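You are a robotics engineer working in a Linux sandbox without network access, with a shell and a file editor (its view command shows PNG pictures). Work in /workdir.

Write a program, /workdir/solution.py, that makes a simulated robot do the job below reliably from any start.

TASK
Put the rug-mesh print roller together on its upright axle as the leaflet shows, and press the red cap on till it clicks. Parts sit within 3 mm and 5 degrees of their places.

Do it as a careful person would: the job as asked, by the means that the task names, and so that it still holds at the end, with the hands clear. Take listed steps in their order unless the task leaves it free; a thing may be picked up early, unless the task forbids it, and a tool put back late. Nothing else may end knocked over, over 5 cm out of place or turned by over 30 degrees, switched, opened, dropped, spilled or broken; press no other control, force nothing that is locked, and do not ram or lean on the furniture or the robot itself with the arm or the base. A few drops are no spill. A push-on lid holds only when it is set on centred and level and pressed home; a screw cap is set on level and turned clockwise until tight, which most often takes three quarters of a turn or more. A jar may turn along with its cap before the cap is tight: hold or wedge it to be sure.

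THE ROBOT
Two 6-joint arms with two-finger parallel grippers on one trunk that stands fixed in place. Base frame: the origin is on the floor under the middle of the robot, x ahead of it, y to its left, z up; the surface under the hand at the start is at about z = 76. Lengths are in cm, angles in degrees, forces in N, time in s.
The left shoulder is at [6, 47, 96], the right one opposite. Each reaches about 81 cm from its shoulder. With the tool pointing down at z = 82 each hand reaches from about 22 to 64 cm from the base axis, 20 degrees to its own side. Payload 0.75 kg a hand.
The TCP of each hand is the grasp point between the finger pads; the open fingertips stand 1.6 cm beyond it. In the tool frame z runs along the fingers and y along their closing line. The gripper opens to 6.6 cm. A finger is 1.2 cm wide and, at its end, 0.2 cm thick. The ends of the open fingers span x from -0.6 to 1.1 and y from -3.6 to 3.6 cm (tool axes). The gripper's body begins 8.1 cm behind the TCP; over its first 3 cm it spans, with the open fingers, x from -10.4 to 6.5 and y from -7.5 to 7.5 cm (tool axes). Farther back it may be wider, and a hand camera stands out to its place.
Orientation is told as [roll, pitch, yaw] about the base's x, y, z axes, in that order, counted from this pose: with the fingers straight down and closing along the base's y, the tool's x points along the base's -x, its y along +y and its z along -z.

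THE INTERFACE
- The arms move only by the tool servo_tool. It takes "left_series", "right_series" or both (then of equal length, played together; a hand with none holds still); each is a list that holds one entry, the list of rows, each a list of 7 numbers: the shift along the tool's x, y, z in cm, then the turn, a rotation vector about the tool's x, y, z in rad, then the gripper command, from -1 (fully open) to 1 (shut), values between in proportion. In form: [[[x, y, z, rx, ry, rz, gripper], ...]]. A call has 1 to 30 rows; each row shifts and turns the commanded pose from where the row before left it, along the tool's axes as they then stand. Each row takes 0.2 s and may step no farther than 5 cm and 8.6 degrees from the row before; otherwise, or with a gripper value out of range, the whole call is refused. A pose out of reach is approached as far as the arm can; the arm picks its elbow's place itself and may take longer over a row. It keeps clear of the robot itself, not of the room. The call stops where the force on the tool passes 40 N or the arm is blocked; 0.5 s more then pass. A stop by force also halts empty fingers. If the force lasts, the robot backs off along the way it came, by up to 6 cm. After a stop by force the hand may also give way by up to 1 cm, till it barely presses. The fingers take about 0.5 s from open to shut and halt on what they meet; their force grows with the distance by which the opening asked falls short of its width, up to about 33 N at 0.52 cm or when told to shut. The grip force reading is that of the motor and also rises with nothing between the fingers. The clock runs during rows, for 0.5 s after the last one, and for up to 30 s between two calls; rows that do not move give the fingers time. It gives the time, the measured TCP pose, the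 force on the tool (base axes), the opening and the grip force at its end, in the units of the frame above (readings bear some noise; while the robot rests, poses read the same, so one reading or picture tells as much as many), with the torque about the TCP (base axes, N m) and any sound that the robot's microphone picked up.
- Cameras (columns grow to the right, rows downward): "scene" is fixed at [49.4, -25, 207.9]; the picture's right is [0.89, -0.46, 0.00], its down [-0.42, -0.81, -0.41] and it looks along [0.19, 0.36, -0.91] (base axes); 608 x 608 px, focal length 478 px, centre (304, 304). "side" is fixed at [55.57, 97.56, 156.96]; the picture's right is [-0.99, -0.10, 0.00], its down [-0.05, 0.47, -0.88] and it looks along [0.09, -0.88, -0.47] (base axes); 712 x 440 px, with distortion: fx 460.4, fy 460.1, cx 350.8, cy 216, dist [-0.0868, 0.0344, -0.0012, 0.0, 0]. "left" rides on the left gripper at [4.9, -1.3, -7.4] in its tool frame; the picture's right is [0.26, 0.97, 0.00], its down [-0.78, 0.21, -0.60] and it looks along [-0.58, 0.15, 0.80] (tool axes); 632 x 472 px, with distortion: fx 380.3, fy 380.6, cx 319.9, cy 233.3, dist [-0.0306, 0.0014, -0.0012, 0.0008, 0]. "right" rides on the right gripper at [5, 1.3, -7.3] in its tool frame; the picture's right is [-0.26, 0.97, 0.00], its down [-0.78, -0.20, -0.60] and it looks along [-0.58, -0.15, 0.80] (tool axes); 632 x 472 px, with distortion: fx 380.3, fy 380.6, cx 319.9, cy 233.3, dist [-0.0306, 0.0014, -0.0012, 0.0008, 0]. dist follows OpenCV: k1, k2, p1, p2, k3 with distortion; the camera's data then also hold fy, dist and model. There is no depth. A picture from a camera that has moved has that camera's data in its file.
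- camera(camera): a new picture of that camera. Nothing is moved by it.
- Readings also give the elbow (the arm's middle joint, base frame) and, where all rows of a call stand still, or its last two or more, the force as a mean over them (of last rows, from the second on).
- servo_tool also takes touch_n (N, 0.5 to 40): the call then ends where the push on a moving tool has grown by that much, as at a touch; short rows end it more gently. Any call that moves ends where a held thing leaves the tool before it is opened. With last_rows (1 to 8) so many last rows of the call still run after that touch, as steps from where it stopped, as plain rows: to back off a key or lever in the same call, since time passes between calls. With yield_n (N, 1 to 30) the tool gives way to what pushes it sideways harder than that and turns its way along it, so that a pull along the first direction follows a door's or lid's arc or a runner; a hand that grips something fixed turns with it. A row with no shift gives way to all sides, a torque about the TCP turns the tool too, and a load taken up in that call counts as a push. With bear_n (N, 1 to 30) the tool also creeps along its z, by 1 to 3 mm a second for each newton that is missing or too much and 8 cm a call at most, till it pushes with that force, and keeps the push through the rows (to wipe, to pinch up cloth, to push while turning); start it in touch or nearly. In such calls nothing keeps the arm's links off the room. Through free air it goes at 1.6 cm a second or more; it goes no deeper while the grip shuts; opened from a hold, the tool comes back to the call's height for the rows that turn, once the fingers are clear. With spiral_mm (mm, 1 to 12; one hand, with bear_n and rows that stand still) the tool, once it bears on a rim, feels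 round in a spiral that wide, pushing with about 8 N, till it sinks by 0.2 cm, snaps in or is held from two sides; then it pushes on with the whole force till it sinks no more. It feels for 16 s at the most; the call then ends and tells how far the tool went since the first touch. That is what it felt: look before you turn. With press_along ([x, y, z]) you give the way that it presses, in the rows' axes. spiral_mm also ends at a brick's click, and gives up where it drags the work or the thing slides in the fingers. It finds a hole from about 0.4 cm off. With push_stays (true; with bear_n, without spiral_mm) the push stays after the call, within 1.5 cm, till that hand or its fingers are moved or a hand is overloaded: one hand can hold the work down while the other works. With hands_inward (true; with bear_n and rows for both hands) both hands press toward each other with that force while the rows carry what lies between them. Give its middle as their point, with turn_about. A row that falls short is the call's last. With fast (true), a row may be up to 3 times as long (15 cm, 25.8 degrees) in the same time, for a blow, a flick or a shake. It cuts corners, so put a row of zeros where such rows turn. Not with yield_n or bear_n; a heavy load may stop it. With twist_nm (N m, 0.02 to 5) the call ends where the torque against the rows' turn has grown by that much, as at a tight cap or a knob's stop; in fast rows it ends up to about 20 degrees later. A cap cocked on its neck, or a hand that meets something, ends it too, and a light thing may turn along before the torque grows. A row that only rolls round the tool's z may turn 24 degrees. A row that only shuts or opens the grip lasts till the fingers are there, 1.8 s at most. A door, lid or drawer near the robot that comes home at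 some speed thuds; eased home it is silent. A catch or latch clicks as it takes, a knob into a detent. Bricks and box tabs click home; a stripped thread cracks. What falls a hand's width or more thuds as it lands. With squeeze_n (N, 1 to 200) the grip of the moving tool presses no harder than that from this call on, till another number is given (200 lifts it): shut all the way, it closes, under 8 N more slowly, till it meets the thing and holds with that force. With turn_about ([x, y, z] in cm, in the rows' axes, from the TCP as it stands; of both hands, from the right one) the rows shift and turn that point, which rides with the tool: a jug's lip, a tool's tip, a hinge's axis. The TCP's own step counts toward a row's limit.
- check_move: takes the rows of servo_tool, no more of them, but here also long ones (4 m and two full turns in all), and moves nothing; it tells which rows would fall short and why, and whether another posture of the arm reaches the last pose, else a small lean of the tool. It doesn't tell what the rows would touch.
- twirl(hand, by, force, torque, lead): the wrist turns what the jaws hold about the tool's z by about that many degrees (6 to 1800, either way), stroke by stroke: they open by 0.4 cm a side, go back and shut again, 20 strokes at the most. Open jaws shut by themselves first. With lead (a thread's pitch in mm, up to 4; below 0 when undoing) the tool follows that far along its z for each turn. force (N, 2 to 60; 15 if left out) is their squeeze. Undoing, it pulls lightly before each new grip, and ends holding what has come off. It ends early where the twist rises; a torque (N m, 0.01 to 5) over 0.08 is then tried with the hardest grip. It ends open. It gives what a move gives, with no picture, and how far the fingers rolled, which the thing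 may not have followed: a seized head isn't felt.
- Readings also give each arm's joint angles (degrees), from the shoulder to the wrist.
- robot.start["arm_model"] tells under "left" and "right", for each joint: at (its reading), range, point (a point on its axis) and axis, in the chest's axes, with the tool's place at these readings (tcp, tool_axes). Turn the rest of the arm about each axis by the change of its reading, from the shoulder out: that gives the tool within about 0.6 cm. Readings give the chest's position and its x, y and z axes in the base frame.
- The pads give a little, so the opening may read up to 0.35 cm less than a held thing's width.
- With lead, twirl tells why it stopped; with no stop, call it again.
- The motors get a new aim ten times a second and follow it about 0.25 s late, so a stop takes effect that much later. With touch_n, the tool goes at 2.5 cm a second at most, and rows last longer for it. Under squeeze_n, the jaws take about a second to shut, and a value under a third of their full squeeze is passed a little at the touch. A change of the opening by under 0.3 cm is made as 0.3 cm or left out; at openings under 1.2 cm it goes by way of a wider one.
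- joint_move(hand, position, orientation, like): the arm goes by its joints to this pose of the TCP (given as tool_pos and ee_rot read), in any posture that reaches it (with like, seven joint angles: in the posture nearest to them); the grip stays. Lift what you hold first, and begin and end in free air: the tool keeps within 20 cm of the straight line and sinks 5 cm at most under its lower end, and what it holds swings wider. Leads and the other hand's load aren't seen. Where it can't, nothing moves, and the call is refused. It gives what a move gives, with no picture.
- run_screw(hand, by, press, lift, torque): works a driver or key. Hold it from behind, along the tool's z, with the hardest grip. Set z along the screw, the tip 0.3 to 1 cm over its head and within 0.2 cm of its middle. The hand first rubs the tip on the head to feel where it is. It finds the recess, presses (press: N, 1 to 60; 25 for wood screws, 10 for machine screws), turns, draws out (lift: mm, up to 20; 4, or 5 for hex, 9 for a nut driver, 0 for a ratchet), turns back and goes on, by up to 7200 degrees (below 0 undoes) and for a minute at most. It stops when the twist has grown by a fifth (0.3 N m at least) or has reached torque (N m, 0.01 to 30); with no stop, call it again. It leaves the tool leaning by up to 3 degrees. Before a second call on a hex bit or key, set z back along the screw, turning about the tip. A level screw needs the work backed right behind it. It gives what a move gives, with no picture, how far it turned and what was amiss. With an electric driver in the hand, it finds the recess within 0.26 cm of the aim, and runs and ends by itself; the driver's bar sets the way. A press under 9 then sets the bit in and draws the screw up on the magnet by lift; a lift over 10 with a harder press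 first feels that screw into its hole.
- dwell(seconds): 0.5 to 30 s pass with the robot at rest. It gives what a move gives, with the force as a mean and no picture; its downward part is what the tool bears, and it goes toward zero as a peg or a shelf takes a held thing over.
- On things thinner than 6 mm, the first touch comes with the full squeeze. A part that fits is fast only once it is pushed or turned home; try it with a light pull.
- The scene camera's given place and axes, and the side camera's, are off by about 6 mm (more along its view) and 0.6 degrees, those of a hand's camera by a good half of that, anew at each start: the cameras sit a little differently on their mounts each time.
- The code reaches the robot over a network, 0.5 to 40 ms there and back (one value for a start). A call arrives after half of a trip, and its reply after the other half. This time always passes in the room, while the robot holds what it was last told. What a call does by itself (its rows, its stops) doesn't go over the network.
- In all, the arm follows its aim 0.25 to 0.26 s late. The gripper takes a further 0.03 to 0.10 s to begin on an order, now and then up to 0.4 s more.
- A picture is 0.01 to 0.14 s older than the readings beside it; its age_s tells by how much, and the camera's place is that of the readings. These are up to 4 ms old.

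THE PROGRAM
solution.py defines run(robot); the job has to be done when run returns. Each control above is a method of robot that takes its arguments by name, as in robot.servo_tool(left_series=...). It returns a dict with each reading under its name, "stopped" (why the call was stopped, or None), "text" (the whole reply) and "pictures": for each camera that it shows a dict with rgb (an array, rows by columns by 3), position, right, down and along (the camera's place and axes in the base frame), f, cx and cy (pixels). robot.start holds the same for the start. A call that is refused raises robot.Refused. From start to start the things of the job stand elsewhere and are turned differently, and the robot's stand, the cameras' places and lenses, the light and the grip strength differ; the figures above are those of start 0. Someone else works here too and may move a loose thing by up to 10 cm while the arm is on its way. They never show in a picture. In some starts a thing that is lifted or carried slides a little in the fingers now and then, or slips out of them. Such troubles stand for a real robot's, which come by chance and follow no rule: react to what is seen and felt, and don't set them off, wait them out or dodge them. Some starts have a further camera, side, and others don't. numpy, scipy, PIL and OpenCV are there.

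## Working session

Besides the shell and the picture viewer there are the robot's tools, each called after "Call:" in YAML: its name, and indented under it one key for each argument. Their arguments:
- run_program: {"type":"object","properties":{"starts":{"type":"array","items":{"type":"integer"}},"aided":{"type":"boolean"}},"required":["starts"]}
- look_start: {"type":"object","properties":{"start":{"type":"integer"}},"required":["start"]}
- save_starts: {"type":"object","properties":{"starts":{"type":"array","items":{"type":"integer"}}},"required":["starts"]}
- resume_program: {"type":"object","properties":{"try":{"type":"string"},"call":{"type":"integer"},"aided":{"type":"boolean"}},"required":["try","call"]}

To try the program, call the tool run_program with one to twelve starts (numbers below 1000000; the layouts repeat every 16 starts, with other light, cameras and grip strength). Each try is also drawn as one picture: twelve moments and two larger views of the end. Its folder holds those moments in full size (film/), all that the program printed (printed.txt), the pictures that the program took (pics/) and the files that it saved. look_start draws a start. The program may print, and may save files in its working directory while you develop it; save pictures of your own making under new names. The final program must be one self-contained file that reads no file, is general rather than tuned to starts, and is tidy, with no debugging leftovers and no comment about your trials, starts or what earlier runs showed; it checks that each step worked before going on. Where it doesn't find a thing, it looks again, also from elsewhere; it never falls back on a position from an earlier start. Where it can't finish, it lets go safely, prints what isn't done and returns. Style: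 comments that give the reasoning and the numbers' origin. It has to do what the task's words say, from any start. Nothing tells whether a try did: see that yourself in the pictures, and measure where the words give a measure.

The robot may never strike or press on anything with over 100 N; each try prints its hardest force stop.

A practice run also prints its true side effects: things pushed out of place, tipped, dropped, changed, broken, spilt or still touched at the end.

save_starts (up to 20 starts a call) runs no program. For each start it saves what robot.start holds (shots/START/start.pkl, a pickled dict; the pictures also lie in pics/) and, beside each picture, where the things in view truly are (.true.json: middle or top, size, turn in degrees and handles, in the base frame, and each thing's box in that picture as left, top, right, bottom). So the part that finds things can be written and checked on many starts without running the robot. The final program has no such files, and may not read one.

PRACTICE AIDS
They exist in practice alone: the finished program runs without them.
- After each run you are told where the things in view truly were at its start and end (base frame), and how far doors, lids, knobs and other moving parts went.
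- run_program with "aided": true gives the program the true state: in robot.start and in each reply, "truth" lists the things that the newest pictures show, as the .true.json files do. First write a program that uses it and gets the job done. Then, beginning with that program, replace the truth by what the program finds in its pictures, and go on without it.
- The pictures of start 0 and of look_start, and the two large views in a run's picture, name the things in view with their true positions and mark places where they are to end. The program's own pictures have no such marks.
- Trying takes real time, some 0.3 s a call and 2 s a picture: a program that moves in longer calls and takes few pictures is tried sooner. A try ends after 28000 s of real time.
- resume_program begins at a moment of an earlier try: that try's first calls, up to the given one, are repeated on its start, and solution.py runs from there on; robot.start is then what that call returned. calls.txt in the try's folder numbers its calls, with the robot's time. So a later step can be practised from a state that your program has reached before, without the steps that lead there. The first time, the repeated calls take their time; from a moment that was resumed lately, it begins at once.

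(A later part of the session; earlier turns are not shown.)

View /workdir/tmp/sc0.png

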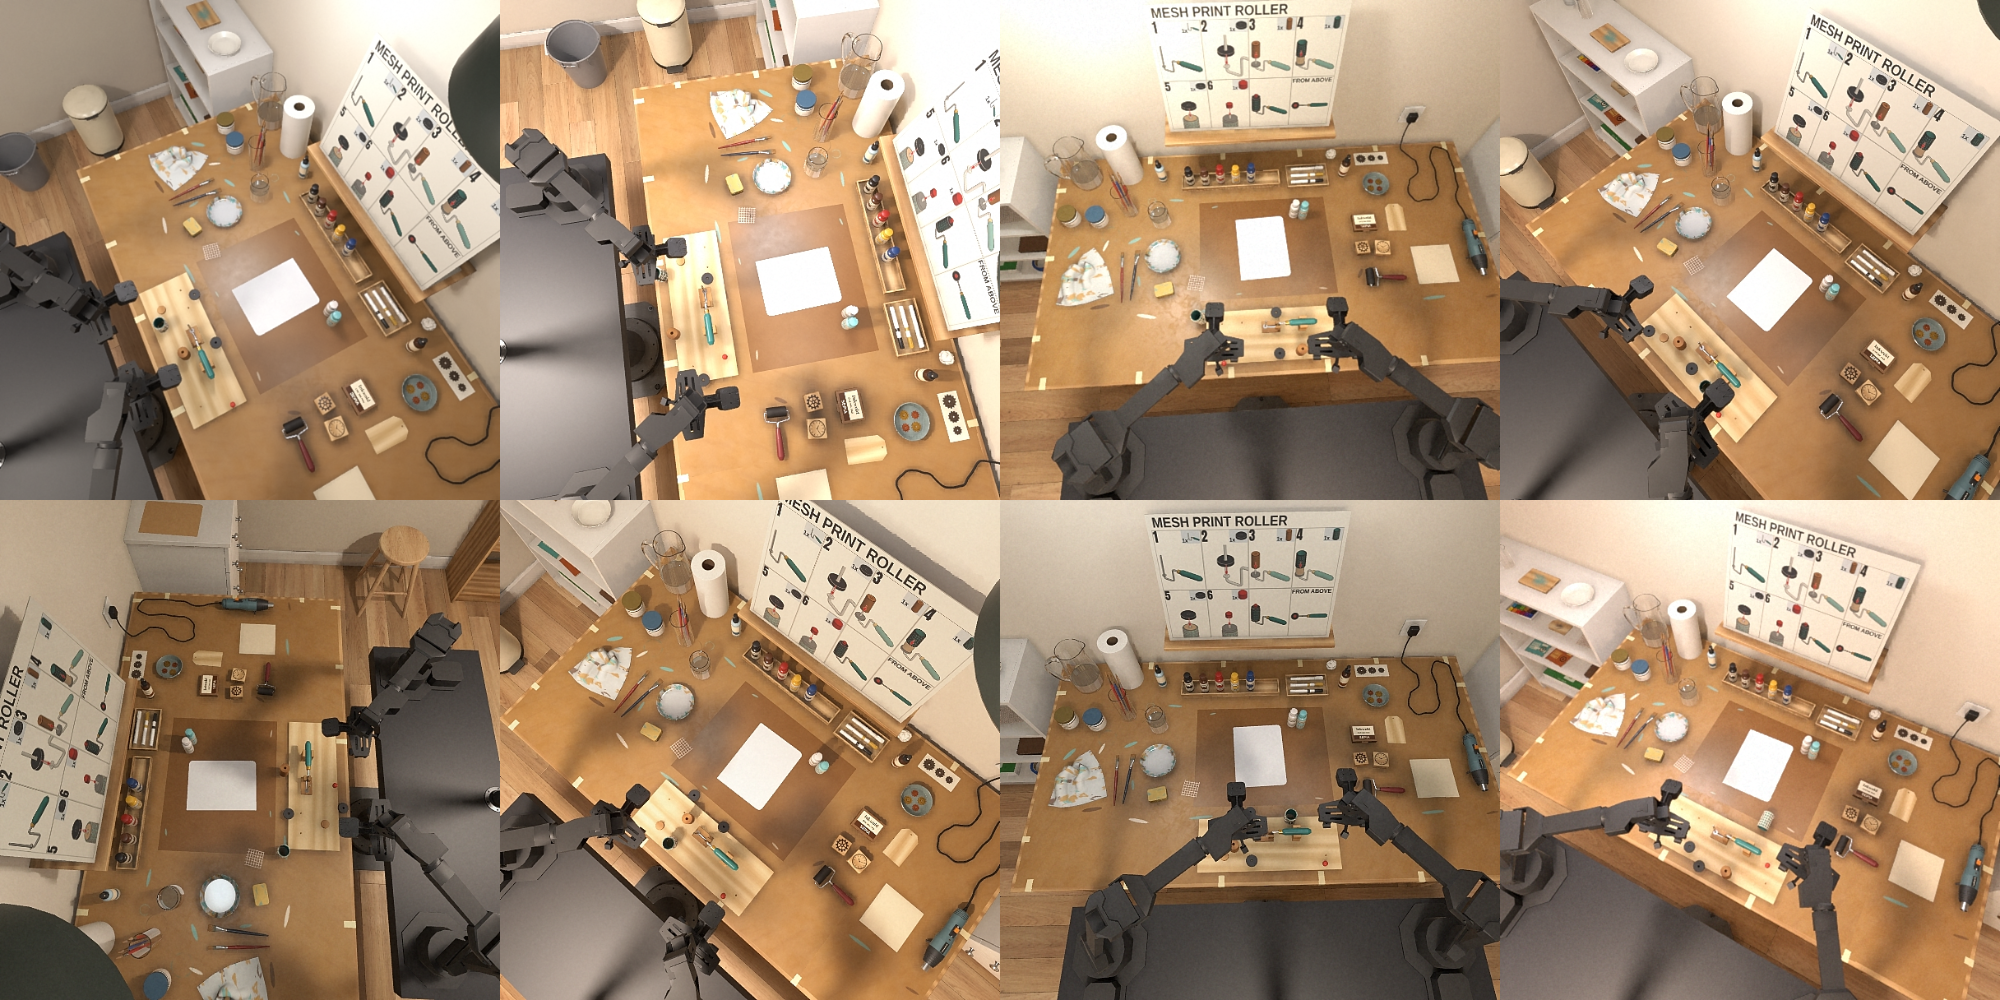

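View /workdir/tmp/sc1.png

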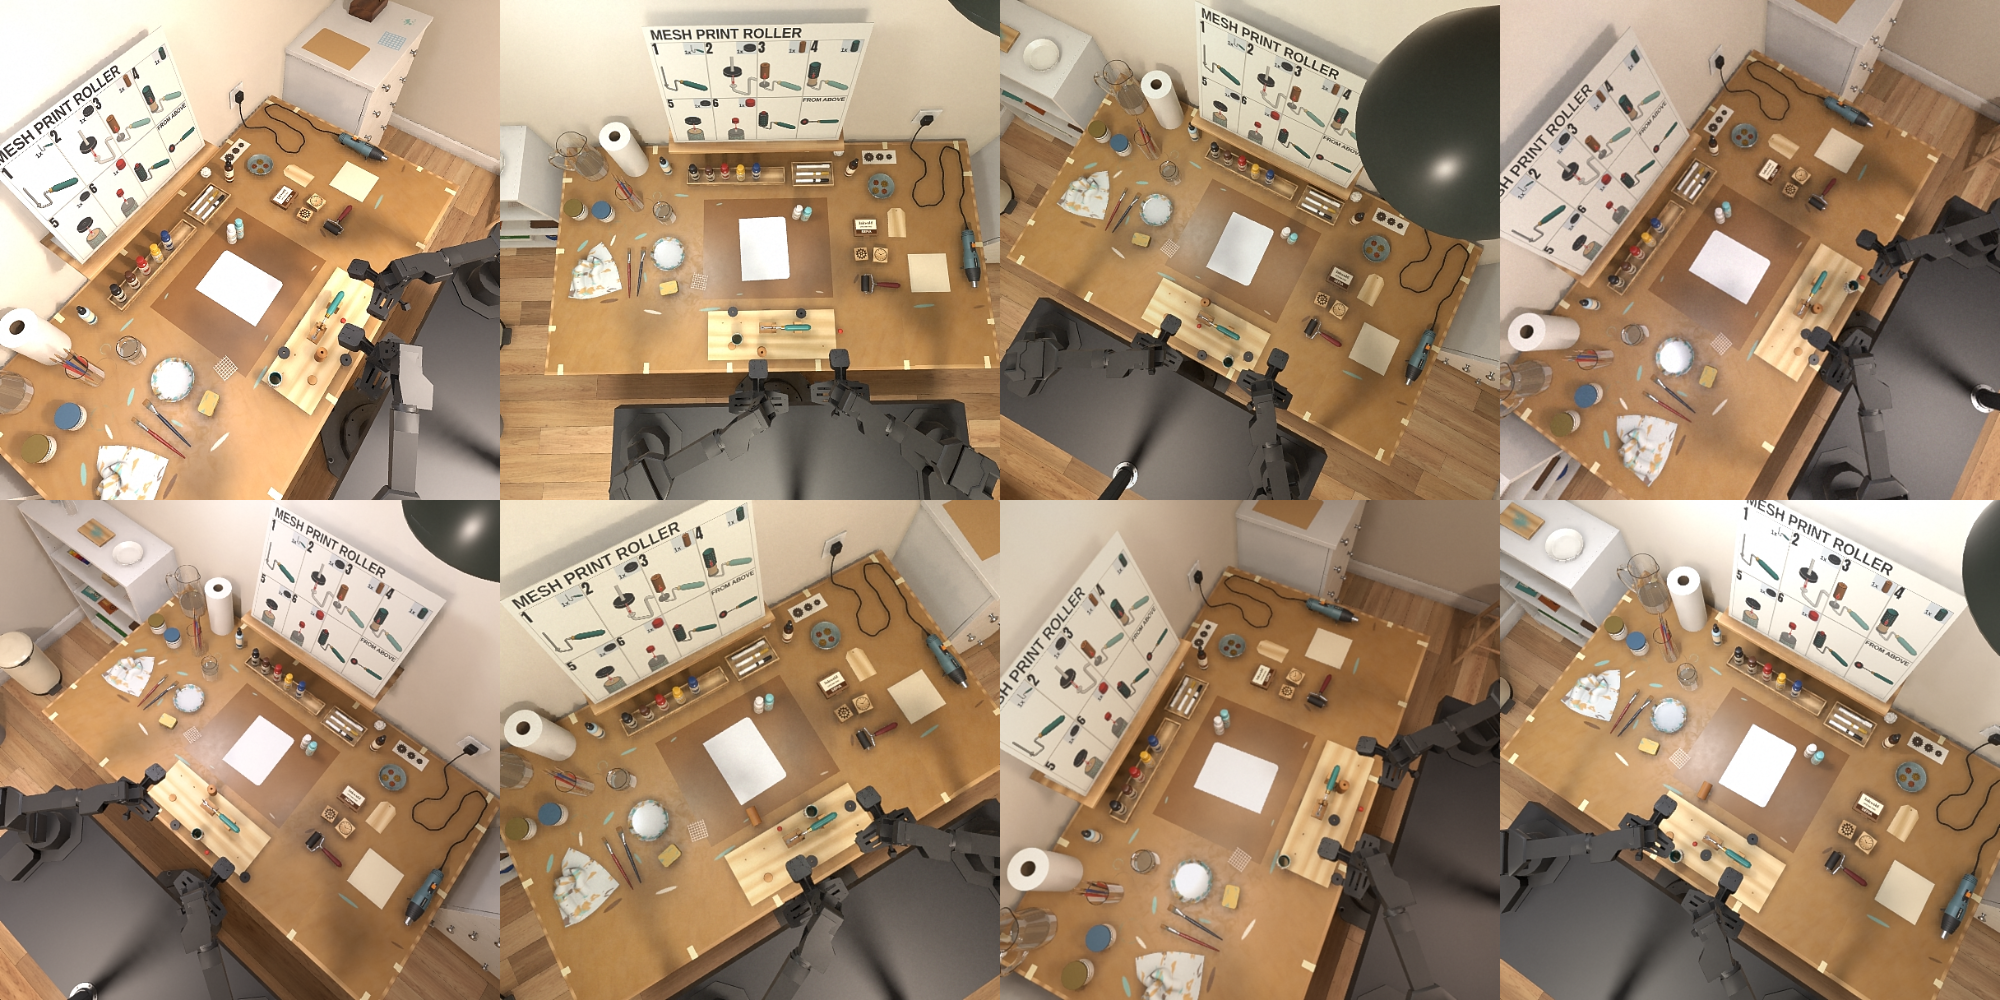

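```bash
cd /workdir; python3 -c "
import cv2,numpy as np
a=cv2.imread('shots/9/pics/000_scene.png')[20:190,170:460]
b=cv2.imread('shots/6/pics/000_scene.png')[10:180,160:450]
cv2.imwrite('tmp/leaf.png',np.vstack([cv2.resize(a,None,fx=4,fy=4,interpolation=cv2.INTER_CUBIC),cv2.resize(b,None,fx=4,fy=4,interpolation=cv2.INTER_CUBIC)]))
for c in ['left','right']:
  for k in range(2):
    ims=[cv2.imread(f'shots/{i}/pics/000_{c}.png')[:330] for i in range(k*8,k*8+8)]
    ims.append(ims[0]*0)
    cv2.imwrite(f'tmp/{c}{k}.png',np.vstack([np.hstack(ims[:3]),np.hstack(ims[3:6]),np.hstack(ims[6:])]))
"
```

```text
(no output)
```

View /workdir/tmp/leaf.png

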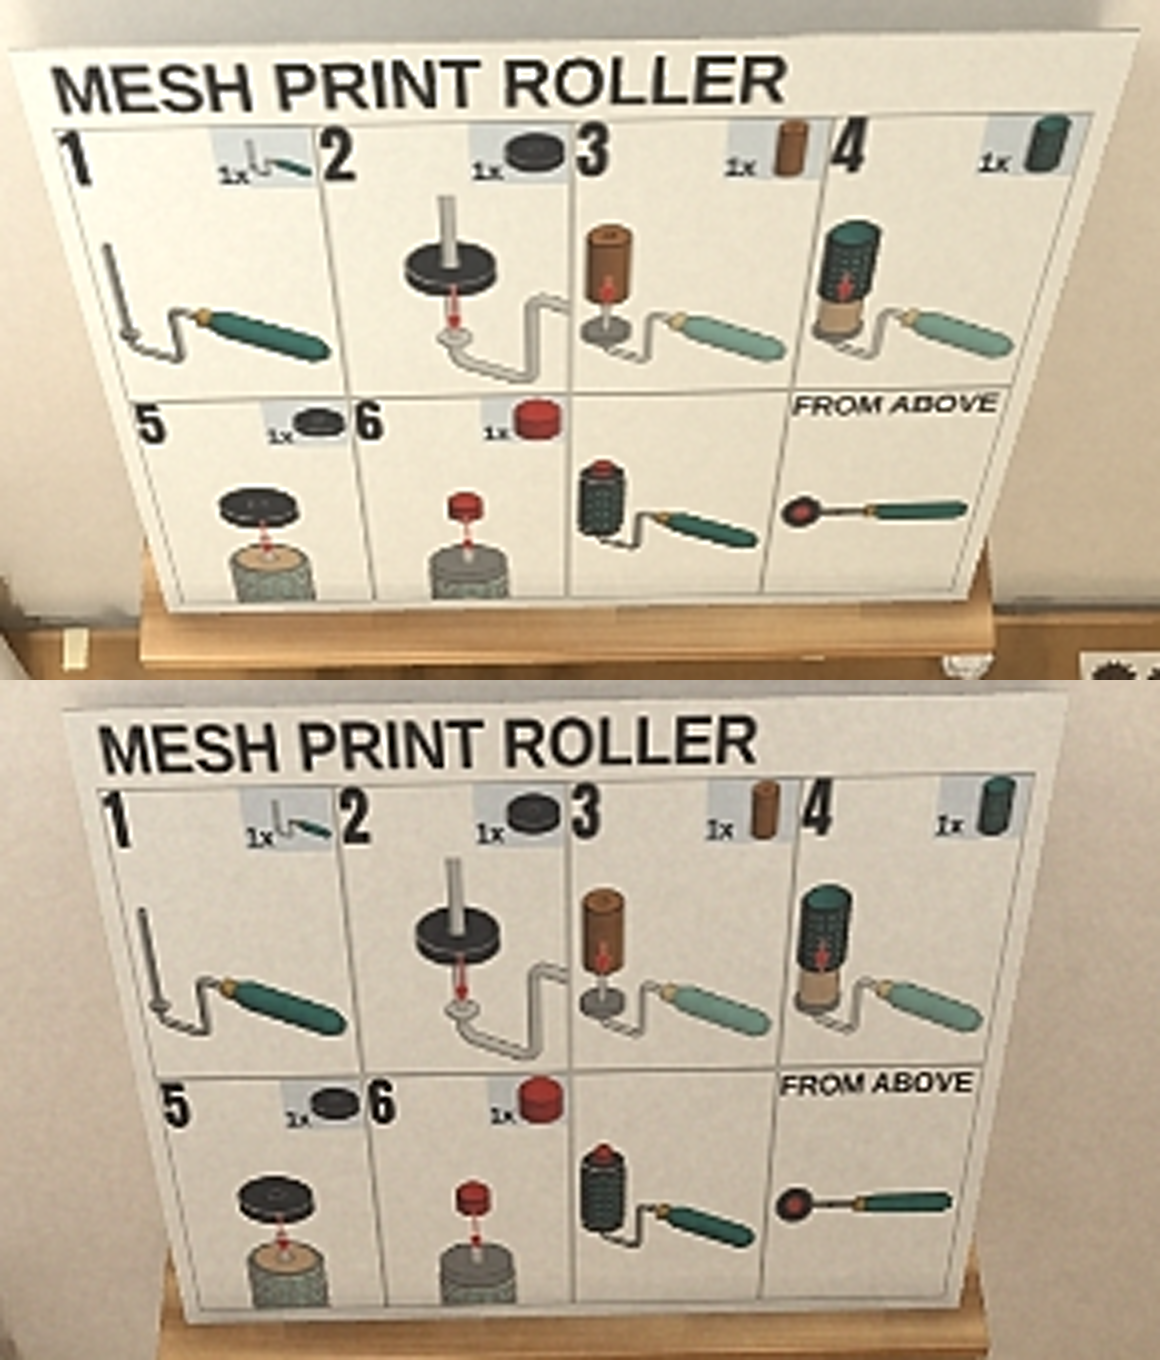

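View /workdir/tmp/left0.png

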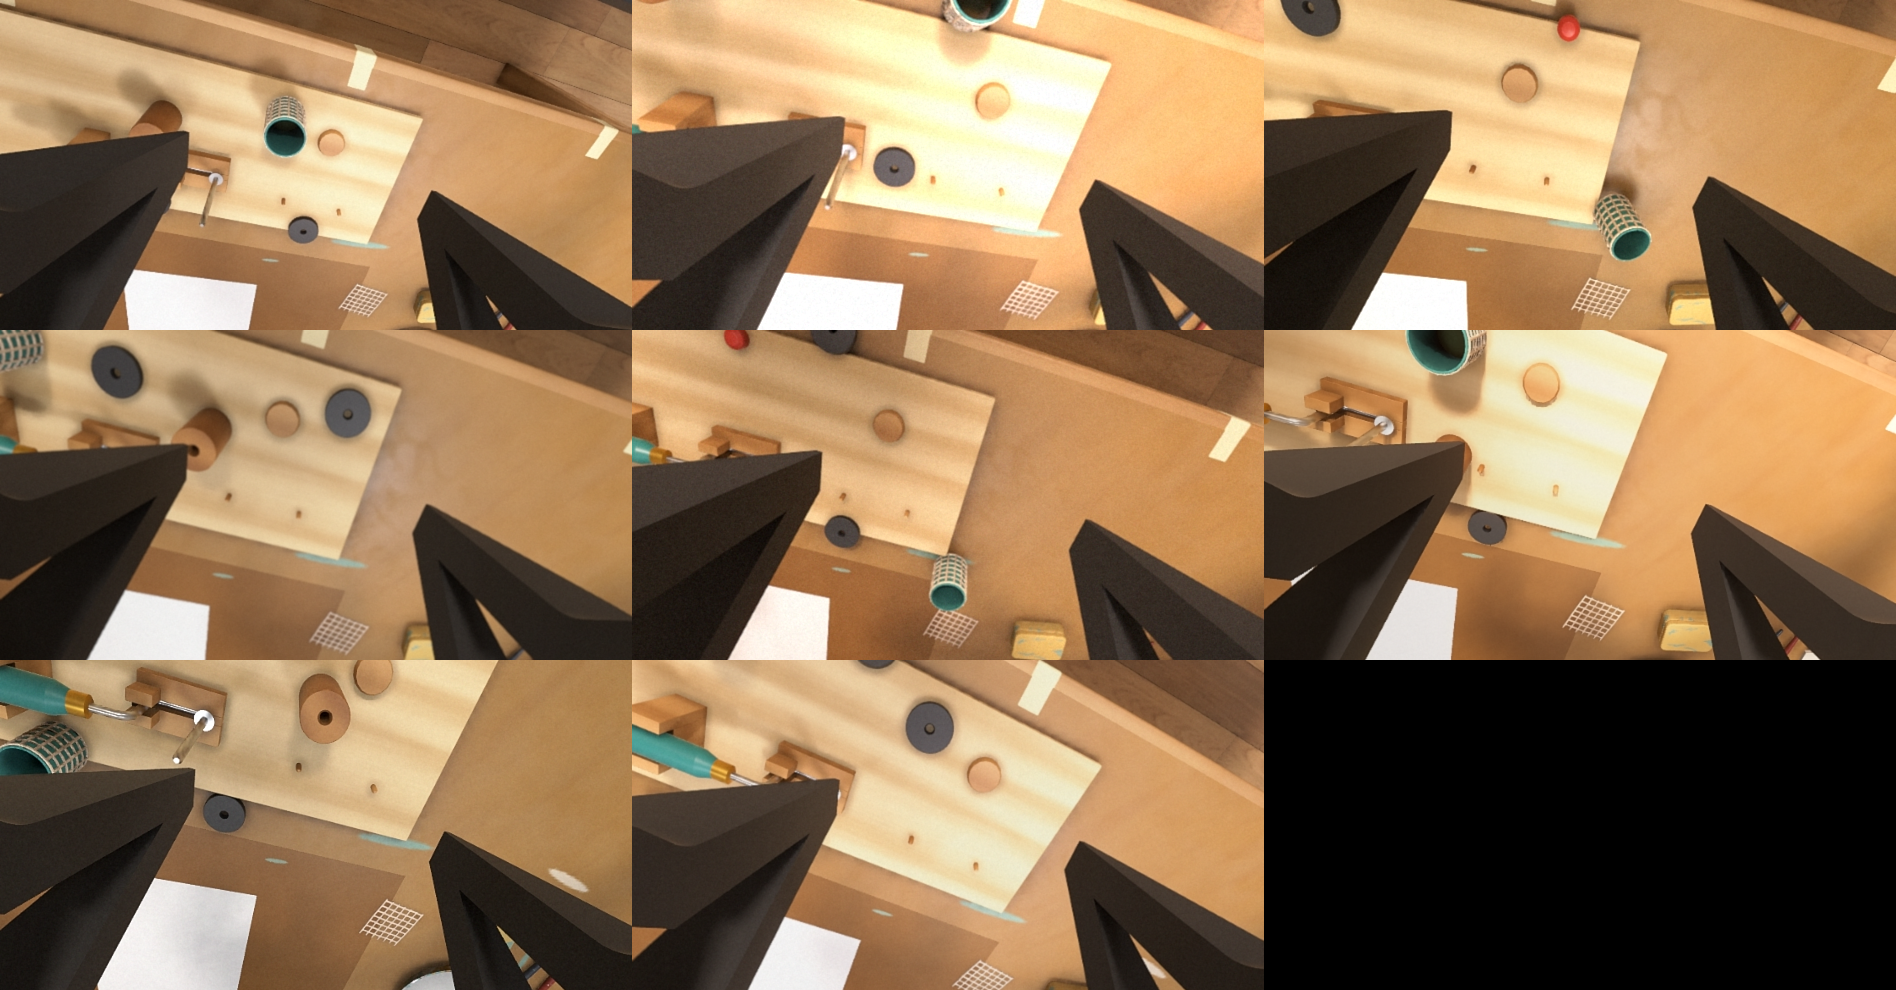

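```bash
cd /workdir; mkdir -p dev; cat > solution.py <<'E'
import numpy as np, pickle, os, sys, time
from scipy.spatial.transform import Rotation as Rot
R0=np.diag([-1.,1,-1])
def Rof(e): return Rot.from_euler('xyz',e,degrees=True).as_matrix()@R0
def run(robot):
    print(os.getcwd(), [m for m in dir(robot) if not m.startswith('_')])
    def show(tag,r,h='left'):
        print(tag,r['time_s'],r[h+'_tool_pos'],r[h+'_ee_rot'],r[h+'_contact_force'],r[h+'_joint angles'],r[h+'_finger_gap'],r['stopped'],list(r.get('pictures',{})))
    r=robot.servo_tool(left_series=[[[0,0,0,0,0,0,-1]]*2]); print(r['text']); print(r.keys()); show('still',r)
    r=robot.servo_tool(left_series=[[[0,0,0,0,0,0,-1]]*2]); show('still',r)
    r=robot.joint_move(hand='right',position=[30,-30,105],orientation=[0,0,0]); print(r['text']); show('jm',r,'right')
    r=robot.joint_move(hand='left',position=[44,9,100],orientation=[0,0,0]); show('jm',r)
    r=robot.camera(camera='left'); print(r['text']); print(r.keys())
    for k in range(2):
        r=robot.servo_tool(left_series=[[[0,0,0,0,0,0,-1]]*2]); show('still',r)
    for ax in range(3):
        for s in (1,-1):
            for k in range(6):
                row=[0,0,0,0,0,0,-1]; row[ax]=0.15*s
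                r=robot.servo_tool(left_series=[[row]]); show(f'step{ax}{s}',r)
    for p,e in [([44,9,92],[0,0,0]),([49,20,84],[0,0,0]),([36,14.5,88],[0,0,0]),([39,2.5,92],[0,0,0]),([40,9,92],[0,-25,0]),([44,14,92],[0,0,-60]),([40,9,112],[0,20,0]),([40,9,112],[0,0,0])]:
        try:
            r=robot.joint_move(hand='left',position=[p[0],p[1],max(p[2],98)],orientation=e)
            r=robot.joint_move(hand='left',position=p,orientation=e); show(f'jm{p}{e}',r)
            r=robot.camera(camera='left')
            r=robot.joint_move(hand='left',position=[p[0],p[1],max(p[2],98)],orientation=e)
        except robot.Refused as x: print('refused',p,e,x)
    r=robot.check_move(left_series=[[[0,0,0,0,1.2,0,-1],[0,0,30,0,0,0,-1]]]); print(r)
E
```

```text
(no output)
```

Call:
run_program:
  starts: [0]
  aided: true

```text
start 0: the program ran to its end; ended at 53 s after 70 calls; force stops 0; side effects: none; picture: runs/002_start0/film.png
truly, at the start (base frame, cm): roller end disc middle [49.7, 19.9, 77.3], turned -86.0 degrees; wooden roller core middle [38.9, 2.5, 79.9], turned 146.0 degrees; mesh roller sleeve middle [35.7, 14.5, 79.9], turned 132.0 degrees; roller end disc middle [49.4, 1.6, 77.3], turned -95.0 degrees; red axle cap middle [46.1, -18.0, 77.6], turned 160.0 degrees; roller frame middle [44.0, 0.2, 82.0], turned -90.0 degrees; roller project board middle [41.5, 5.0, 79.5], turned -90.0 degrees
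truly, at the end (base frame, cm): roller end disc middle [49.7, 19.9, 77.3], turned -86.0 degrees; wooden roller core middle [38.9, 2.5, 79.9], turned 146.0 degrees; mesh roller sleeve middle [35.7, 14.5, 79.9], turned 132.0 degrees; roller end disc middle [49.4, 1.6, 77.3], turned -95.0 degrees; red axle cap middle [46.1, -18.0, 77.6], turned 160.0 degrees; roller frame middle [44.0, 0.2, 82.0], turned -90.0 degrees; roller project board middle [41.5, 5.0, 79.5], turned -90.0 degrees; rug grip mesh middle [61.9, 32.6, 76.1], its own corners [[59.6, 35.9, 76.1], [58.5, 30.5, 76.1], [64.6, 29.2, 76.1], [65.7, 34.7, 76.1]], 100% lying open; journal page middle [74.9, 6.9, 76.1], its own corners [[62.0, 15.9, 76.1], [63.1, -2.3, 76.1], [87.3, -1.3, 76.1], [87.0, 16.9, 76.1]], 100% lying open; craft mat middle [75.3, 6.0, 76.0], its own corners [[55.0, 31.3, 76.0], [55.0, -19.2, 76.0], [95.6, -19.2, 76.0], [95.6, 31.2, 76.0]], 100% lying open; sponge middle [59.5, 44.0, 77.4]; brayer roller middle [60.0, -31.5, 77.5], turned to 0.3 degrees (shut 0.0, open 360.0); brayer middle [59.5, -38.1, 77.1], turned 86.0 degrees
truly, parts that move: brayer roller turns from 0 (shut) to 360 (open) degrees: 0.3 at the start, 0.3 to 0.3 on the way, 0.3 at the end
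f the arm reaches the last pose)', 'left hand would fall short': 'row 1, 2 (row 1: joint 5 at its end (1 is at the shoulder); short by 0.1 cm and 49.0 degrees; another posture of the arm reaches the last pose)', 'truth': [{'name': 'roller end disc', 'centre': [49.7, 19.9, 77.3], 'size': [3.9, 3.8, 0.8], 'yaw': -86.0, 'tilt': 0, 'foot_top_z': [76.9, 77.7]}, {'name': 'wooden roller core', 'centre': [38.9, 2.5, 79.9], 'size': [3.4, 3.3, 6.0], 'yaw': 146.0, 'tilt': 0, 'foot_top_z': [76.9, 82.9]}, {'name': 'mesh roller sleeve', 'centre': [35.7, 14.5, 79.9], 'size': [4.1, 4.0, 6.0], 'yaw': 132.0, 'tilt': 0, 'foot_top_z': [76.9, 82.8]}, {'name': 'roller end disc', 'centre': [49.4, 1.6, 77.3], 'size': [3.9, 3.8, 0.8], 'yaw': -95.0, 'tilt': 0, 'foot_top_z': [76.9, 77.7]}, {'name': 'red axle cap', 'centre': [46.1, -18.0, 77.6], 'size': [1.7, 1.7, 1.5], 'yaw': 160.0, 'tilt': 0, 'foot_top_z': [76.9, 78.4]}, {'name': 'roller frame', 'centre': [44.0, 0.2, 82.0], 'size': [18.2, 2.2, 10.5], 'yaw': -90.0, 'tilt': 0, 'foot_top_z': [76.8, 87.3]}, {'name': 'roller project board', 'centre': [41.5, 5.0, 79.5], 'size': [48.0, 18.0, 7.1], 'yaw': -90.0, 'tilt': 0, 'foot_top_z': [76.0, 83.1]}, {'name': 'rug grip mesh', 'centre': [61.9, 32.6, 76.1], 'corners': [[65.7, 34.7, 76.1], [59.6, 35.9, 76.1], [58.5, 30.5, 76.1], [64.6, 29.2, 76.1]], 'top_z': 76.1, 'own_corners': [[59.6, 35.9, 76.1], [58.5, 30.5, 76.1], [64.6, 29.2, 76.1], [65.7, 34.7, 76.1]], 'lies_open': 1.0}, {'name': 'journal page', 'centre': [74.9, 6.9, 76.1], 'corners': [[87.3, -1.3, 76.1], [87.0, 16.9, 76.1], [62.0, 15.9, 76.1], [63.1, -2.3, 76.1]], 'top_z': 76.1, 'own_corners': [[62.0, 15.9, 76.1], [63.1, -2.3, 76.1], [87.3, -1.3, 76.1], [87.0, 16.9, 76.1]], 'lies_open': 1.0}, {'name': 'craft mat', 'centre': [75.3, 6.0, 76.0], 'corners':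 [[95.6, -19.2, 76.0], [95.6, 31.2, 76.0], [55.0, 31.3, 76.0], [55.0, -19.2, 76.0]], 'top_z': 76.0, 'own_corners': [[55.0, 31.3, 76.0], [55.0, -19.2, 76.0], [95.6, -19.2, 76.0], [95.6, 31.2, 76.0]], 'lies_open': 1.0}, {'name': 'sponge', 'centre': [59.5, 44.0, 77.4], 'corners': [[62.1, 41.5, 77.7], [60.9, 47.4, 78.6], [56.9, 46.5, 77.7], [58.1, 40.6, 77.7]], 'top_z': 78.8}, {'name': 'brayer roller', 'centre': [60.0, -31.5, 77.5], 'moves': 'turns', 'axis': [-1.0, 0.07, 0.0], 'pivot': [60.0, -31.5, 77.5], 'now': 0.3, 'shut_open': [0.0, 360.0]}, {'name': 'brayer', 'centre': [59.5, -38.1, 77.1], 'size': [13.7, 7.6, 2.2], 'yaw': 86.0, 'tilt': 0, 'foot_top_z': [76.0, 78.2]}], 'pictures': {}}
```

```bash
cd /workdir; ls -R runs/002_start0 | head -60; cut -c1-420 runs/002_start0/printed.txt; head -20 runs/002_start0/calls.txt | cut -c1-200
```

```text
runs/002_start0:
calls.txt
film
film.png
pics
printed.txt
solution.py

runs/002_start0/film:
00_0s.png
01_6s.png
02_11s.png
03_16s.png
04_21s.png
05_26s.png
06_32s.png
07_37s.png
08_42s.png
09_48s.png
10_53s.png
11_53s.png

runs/002_start0/pics:
000_left.json
000_left.png
000_right.json
000_right.png
000_scene.json
000_scene.png
000_side.json
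000_side.png
005_left.json
005_left.png
052_left.json
052_left.png
057_left.json
057_left.png
061_left.json
061_left.png
066_left.json
066_left.png
071_left.json
071_left.png
075_left.json
075_left.png
/workdir/runs/002_start0 ['Refused', 'start']
time_s: 1.0
left_tool_pos: [26.0, 12.85, 108.65]
left_ee_rot: [1.1, 0.7, -0.2]
left_contact_force: [-2.4, 3.3, -2.2]
left_mean force: [-1.6, 2.67, -2.19]
left_torque: [-0.1, -0.01, -0.02]
left_finger_gap: 6.6
left_grip_force: 0.0
left_joint angles: [59.6, 8.4, 0.0, 74.3, 0.0, 98.6, 59.4]
left_elbow: [11.23, 38.09, 124.78]
right_tool_pos: [27.59, -8.53, 104.76]
right_ee_rot: [-0.8, 0.6, 0.2]
right_contact_force: [1.5, 3.9, 2.5]
right_mean force: [2.35, 3.99, 2.47]
right_torque: [-0.09, -0.05, -0.02]
right_finger_gap: 6.6
right_grip_force: 0.1
right_joint angles: [60.7, 17.1, 0.0, 69.4, 0.1, 94.5, 60.4]
right_elbow: [13.11, -34.3, 122.91]
left joints allow a turn about the tool's z of: [230.0, -110.0]
chest position: [0.02, -0.02, 95.99]
chest axes: [[1.0, 0.0, 0.0], [0.0, 1.0, 0.0], [0.0, 0.0, 1.0]]
dict_keys(['stopped', 'text', 'time_s', 'left_tool_pos', 'left_ee_rot', 'left_contact_force', 'left_mean force', 'left_torque', 'left_finger_gap', 'left_grip_force', 'left_joint angles', 'left_elbow', 'right_tool_pos', 'right_ee_rot', 'right_contact_force', 'right_mean force', 'right_torque', 'right_finger_gap', 'right_grip_force', 'right_joint angles', 'right_elbow', "left joints allow a turn about the tool's z of",
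still 1.0 [26.0, 12.85, 108.65] [1.1, 0.7, -0.2] [-2.4, 3.3, -2.2] [59.6, 8.4, 0.0, 74.3, 0.0, 98.6, 59.4] 6.6 None []
still 1.9 [26.0, 12.85, 108.66] [1.1, 0.7, -0.2] [-1.7, 3.5, -2.4] [59.6, 8.4, 0.0, 74.3, 0.0, 98.6, 59.4] 6.6 None []
time_s: 3.4
left_tool_pos: [26.0, 12.84, 108.66]
left_ee_rot: [1.1, 0.7, -0.2]
left_contact_force: [-1.6, 2.5, -3.0]
left_torque: [-0.09, -0.04, -0.02]
left_finger_gap: 6.6
left_grip_force: 0.1
left_joint angles: [59.6, 8.4, 0.0, 74.3, 0.0, 98.6, 59.4]
left_elbow: [11.23, 38.09, 124.78]
right_tool_pos: [30.0, -29.77, 104.46]
right_ee_rot: [-0.6, 1.1, 0.2]
right_contact_force: [6.4, 5.8, 3.3]
right_torque: [0.03, 0.07, -0.06]
right_finger_gap: 6.6
right_grip_force: 0.0
right_joint angles: [35.6, -11.1, 0.0, 105.2, 0.2, 87.1, 35.3]
right_elbow: [6.11, -47.01, 126.59]
chest position: [0.02, -0.02, 95.99]
chest axes: [[1.0, 0.0, 0.0], [0.0, 1.0, 0.0], [0.0, 0.0, 1.0]]
jm 3.4 [30.0, -29.77, 104.46] [-0.6, 1.1, 0.2] [6.4, 5.8, 3.3] [35.6, -11.1, 0.0, 105.2, 0.2, 87.1, 35.3] 6.6 None []
jm 4.8 [43.79, 9.12, 98.94] [1.2, 1.1, 0.1] [-14.0, 13.1, -5.3] [45.1, 41.7, 0.0, 39.7, 0.0, 100.3, 45.1] 6.6 None []
taken
dict_keys(['stopped', 'text', 'taken', 'truth', 'pictures'])
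still 5.7 [43.83, 9.09, 98.97] [1.1, 1.0, 0.1] [-9.0, 8.8, -2.2] [45.1, 41.8, 0.0, 39.5, 0.0, 100.3, 45.1] 6.6 None []
still 6.6 [43.84, 9.08, 98.97] [1.1, 1.0, 0.1] [-9.4, 8.9, -2.9] [45.1, 41.8, 0.0, 39.4, 0.0, 100.3, 45.1] 6.6 None []
step01 7.4 [43.9, 9.01, 98.94] [1.0, 0.9, 0.1] [6.1, -5.8, 4.3] [45.1, 41.9, 0.0, 39.4, 0.0, 100.0, 45.1] 6.6 None []
step01 8.1 [43.84, 9.04, 98.47] [1.2, 1.1, 0.1] [10.6, -9.9, 4.3] [45.1, 41.9, 0.0, 40.2, 0.0, 99.6, 45.1] 6.6 None []
step01 8.8 [43.77, 9.12, 98.0] [1.6, 1.5, 0.1] [15.6, -15.5, 4.6] [45.1, 42.0, 0.0, 41.1, 0.0, 99.2, 45.1] 6.6 None []
step01 9.5 [43.66, 9.23, 97.81] [1.7, 1.6, 0.1] [17.3, -16.4, 4.0] [45.1, 41.6, 0.0, 42.1, 0.0, 98.7, 45.1] 6.6 None []
step01 10.3 [43.49, 9.29, 97.76] [1.7, 1.6, 0.1] [15.9, -15.9, 3.4] [45.2, 40.8, 0.0, 43.6, 0.0, 97.9, 45.2] 6.6 None []
step01 11.0 [43.3, 9.22, 97.8] [1.7, 1.6, 0.0] [16.9, -15.4, 4.0] [45.4, 40.6, 0.0, 43.9, 0.0, 97.8, 45.3] 6.6 None []
step0-1 11.7 [43.24, 9.28, 97.91] [1.8, 1.7, 0.0] [-3.9, 4.9, -4.4] [45.4, 40.5, 0.0, 43.9, 0.0, 98.2, 45.3] 6.6 None []
step0-1 12.4 [43.26, 9.27, 98.22] [1.7, 1.6, 0.0] [-7.2, 6.4, -4.8] [45.4, 40.5, 0.0, 43.4, 0.0, 98.4, 45.3] 6.6 None []
step0-1 13.2 [43.36, 9.17, 98.83] [1.2, 1.1, 0.0] [-12.5, 12.4, -5.8] [45.4, 40.4, 0.0, 42.2, 0.0, 99.0, 45.3] 6.6 None []
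step0-1 13.9 [43.45, 9.08, 98.98] [1.1, 1.0, 0.0] [-14.0, 13.4, -5.3] [45.4, 40.8, 0.0, 41.3, 0.0, 99.4, 45.3] 6.6 None []
step0-1 14.6 [43.46, 9.08, 98.98] [1.1, 1.0, 0.0] [-12.2, 11.8, -3.1] [45.4, 40.8, 0.0, 41.3, 0.0, 99.4, 45.3] 6.6 None []
step0-1 15.3 [43.58, 8.96, 98.94] [1.1, 1.0, 0.0] [-15.0, 13.8, -5.1] [45.3, 41.4, 0.0, 40.2, 0.0, 99.9, 45.3] 6.6 None []
step11 16.1 [43.67, 8.97, 98.94] [1.0, 0.9, 0.0] [-2.8, 1.1, 1.2] [45.3, 41.5, 0.0, 40.1, 0.0, 99.8, 45.3] 6.6 None []
step11 17.0 [43.78, 9.07, 98.88] [1.1, 1.0, 0.0] [6.8, -8.3, 4.1] [45.1, 41.5, 0.0, 40.2, 0.0, 99.7, 45.1] 6.6 None []
step11 17.7 [43.76, 9.19, 98.16] [1.5, 1.4, 0.1] [12.5, -14.2, 3.6] [45.1, 41.6, 0.0, 41.4, 0.0, 99.1, 45.0] 6.6 None []
step11 18.4 [43.8, 9.43, 97.87] [1.7, 1.7, 0.1] [15.7, -15.9, 3.8] [44.9, 41.4, 0.0, 42.4, 0.0, 98.7, 44.9] 6.6 None []
step11 19.2 [43.81, 9.67, 97.91] [1.7, 1.6, 0.1] [14.7, -16.3, 4.1] [44.6, 40.8, 0.0, 43.4, 0.0, 98.2, 44.7] 6.6 None []
step11 20.0 [43.81, 9.68, 97.92] [1.7, 1.6, 0.1] [10.6, -11.5, 1.0] [44.6, 40.7, 0.0, 43.4, 0.0, 98.2, 44.7] 6.6 None []
step1-1 20.7 [43.76, 9.76, 98.06] [1.8, 1.7, 0.1] [-4.6, 5.6, -5.3] [44.6, 40.7, 0.0, 43.2, 0.0, 98.6, 44.7] 6.6 None []
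step1-1 21.4 [43.82, 9.67, 98.74] [1.3, 1.3, 0.1] [-9.5, 10.3, -5.4] [44.6, 40.6, 0.0, 42.1, 0.0, 99.1, 44.7] 6.6 None []
step1-1 22.1 [43.83, 9.66, 98.75] [1.3, 1.2, 0.1] [-3.9, 5.2, -1.3] [44.6, 40.6, 0.0, 42.1, 0.0, 99.1, 44.7] 6.6 None []
step1-1 22.9 [43.94, 9.54, 98.98] [1.1, 1.0, 0.1] [-13.6, 13.9, -5.7] [44.6, 40.8, 0.0, 41.3, 0.0, 99.4, 44.7] 6.6 None []
step1-1 23.6 [44.03, 9.45, 98.91] [1.1, 1.0, 0.1] [-14.5, 14.1, -5.3] [44.6, 41.3, 0.0, 40.5, 0.0, 99.7, 44.7] 6.6 None []
step1-1 24.3 [44.06, 9.41, 98.89] [1.1, 1.0, 0.1] [-13.6, 14.0, -5.4] [44.6, 41.5, 0.0, 40.2, 0.0, 99.9, 44.7] 6.6 None []
step21 25.1 [44.08, 9.41, 98.8] [1.2, 1.1, 0.1] [-13.0, 13.3, -5.2] [44.6, 41.6, 0.0, 40.1, 0.0, 99.8, 44.7] 6.6 None []
step21 25.8 [44.18, 9.26, 98.75] [0.8, 0.8, 0.1] [0.1, 0.3, 1.4] [44.7, 41.7, 0.0, 40.1, 0.0, 99.4, 44.7] 6.6 None []
step21 26.5 [44.22, 9.21, 98.7] [0.7, 0.7, 0.1] [3.6, -3.1, 4.7] [44.7, 41.7, 0.0, 40.1, 0.0, 99.2, 44.7] 6.6 None []
step21 27.2 [44.21, 9.21, 98.34] [0.9, 0.9, 0.1] [7.4, -5.9, 4.4] [44.7, 41.8, 0.0, 40.8, 0.0, 98.7, 44.8] 6.6 None []
step21 27.9 [44.14, 9.26, 97.83] [1.2, 1.1, 0.1] [10.2, -9.9, 4.5] [44.7, 41.8, 0.0, 41.7, 0.0, 98.2, 44.8] 6.6 None []
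step21 28.7 [44.14, 9.26, 97.82] [1.2, 1.1, 0.1] [-3.0, 3.4, -2.0] [44.7, 41.8, 0.0, 41.8, 0.0, 98.1, 44.8] 6.6 None []
step2-1 29.4 [44.1, 9.29, 97.82] [1.3, 1.2, 0.1] [0.2, 0.8, -1.1] [44.7, 41.8, 0.0, 41.8, 0.0, 98.3, 44.8] 6.6 None []
step2-1 30.1 [44.05, 9.32, 98.09] [1.3, 1.3, 0.1] [-10.6, 11.6, -4.9] [44.7, 41.7, 0.0, 41.4, 0.0, 98.8, 44.8] 6.6 None []
step2-1 30.9 [44.07, 9.3, 98.4] [1.2, 1.1, 0.1] [-12.3, 12.9, -5.5] [44.7, 41.7, 0.0, 40.8, 0.0, 99.1, 44.8] 6.6 None []
step2-1 31.6 [44.04, 9.31, 98.41] [1.2, 1.2, 0.1] [-9.9, 10.6, -4.6] [44.7, 41.7, 0.0, 40.8, 0.0, 99.2, 44.8] 6.6 None []
step2-1 32.3 [44.07, 9.3, 98.82] [1.1, 1.0, 0.1] [-7.0, 8.0, -3.1] [44.7, 41.7, 0.0, 40.0, 0.0, 99.8, 44.8] 6.6 None []
step2-1 33.0 [43.99, 9.31, 98.8] [1.1, 1.1, 0.1] [-11.6, 12.4, -5.0] [44.8, 41.7, 0.0, 40.0, 0.0, 99.9, 44.8] 6.6 None []
jm[44, 9, 92][0, 0, 0] 34.8 [43.94, 9.3, 90.02] [1.7, 1.6, 0.1] [14.5, -12.8, -0.7] [44.8, 42.3, 0.0, 55.7, 0.0, 84.3, 44.8] 6.6 None []
jm[49, 20, 84][0, 0, 0] 38.0 [49.0, 20.32, 83.52] [0.4, 0.6, 0.6] [2.0, -1.3, 2.9] [31.8, 38.7, 0.0, 75.2, 0.0, 66.8, 32.4] 6.6 None []
jm[36, 14.5, 88][0, 0, 0] 41.4 [35.98, 14.61, 87.72] [0.4, 0.4, -0.1] [1.9, -0.9, 2.6] [47.2, 23.7, 0.0, 92.8, 0.0, 64.1, 47.0] 6.6 None []
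jm[39, 2.5, 92][0, 0, 0] 45.2 [39.04, 2.82, 89.78] [2.0, 1.5, 0.0] [13.7, -17.9, -0.9] [53.2, 47.4, 0.0, 46.7, 0.0, 88.4, 53.2] 6.6 None []
jm[40, 9, 92][0, -25, 0] 48.8 [40.08, 9.22, 91.62] [0.6, -24.5, -0.1] [1.8, -0.3, 3.5] [55.8, 24.7, 0.0, 86.7, -24.5, 57.1, 67.1] 6.6 None []
jm[44, 14, 92][0, 0, -60] 52.4 [43.83, 13.91, 91.56] [-0.3, 0.6, -59.8] [0.9, -0.9, 3.1] [41.1, 32.7, 0.0, 69.9, 0.1, 78.2, -18.7] 6.6 None []
refused [40, 9, 112] [0, 20, 0] it found no way there; nothing moved
refused [40, 9, 112] [0, 0, 0] it found no way there; nothing moved
{'stopped': None, 'text': 'left hand would fall short: row 1, 2 (row 1: joint 5 at its end (1 is at the shoulder); short by 0.1 cm and 49.0 degrees; another posture of the arm reaches the last pose)', 'left hand would fall short': 'row 1, 2 (row 1: joint 5 at its end (1 is at the shoulder); short by 0.1 cm and 49.0 degrees; another posture of the arm reaches the last pose)', 'truth': [{'name': 'roller end disc', 'cen
1 1.0 s servo_tool
2 1.9 s servo_tool
3 3.4 s joint_move
4 4.8 s joint_move
5 4.8 s camera
6 5.7 s servo_tool
7 6.6 s servo_tool
8 7.4 s servo_tool
9 8.1 s servo_tool
10 8.8 s servo_tool
11 9.5 s servo_tool
12 10.3 s servo_tool
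13 11.0 s servo_tool
14 11.7 s servo_tool
15 12.4 s servo_tool
16 13.2 s servo_tool
17 13.9 s servo_tool
18 14.6 s servo_tool
19 15.3 s servo_tool
20 16.1 s servo_tool
```

```bash
cd /workdir; python3 -c "
import cv2,numpy as np
ims=[cv2.imread(f'runs/002_start0/pics/{n}_left.png') for n in ['005','052','057','061','066','071']]
cv2.imwrite('tmp/a.png',np.vstack([np.hstack(ims[:3]),np.hstack(ims[3:])]))
"
```

```text
(no output)
```

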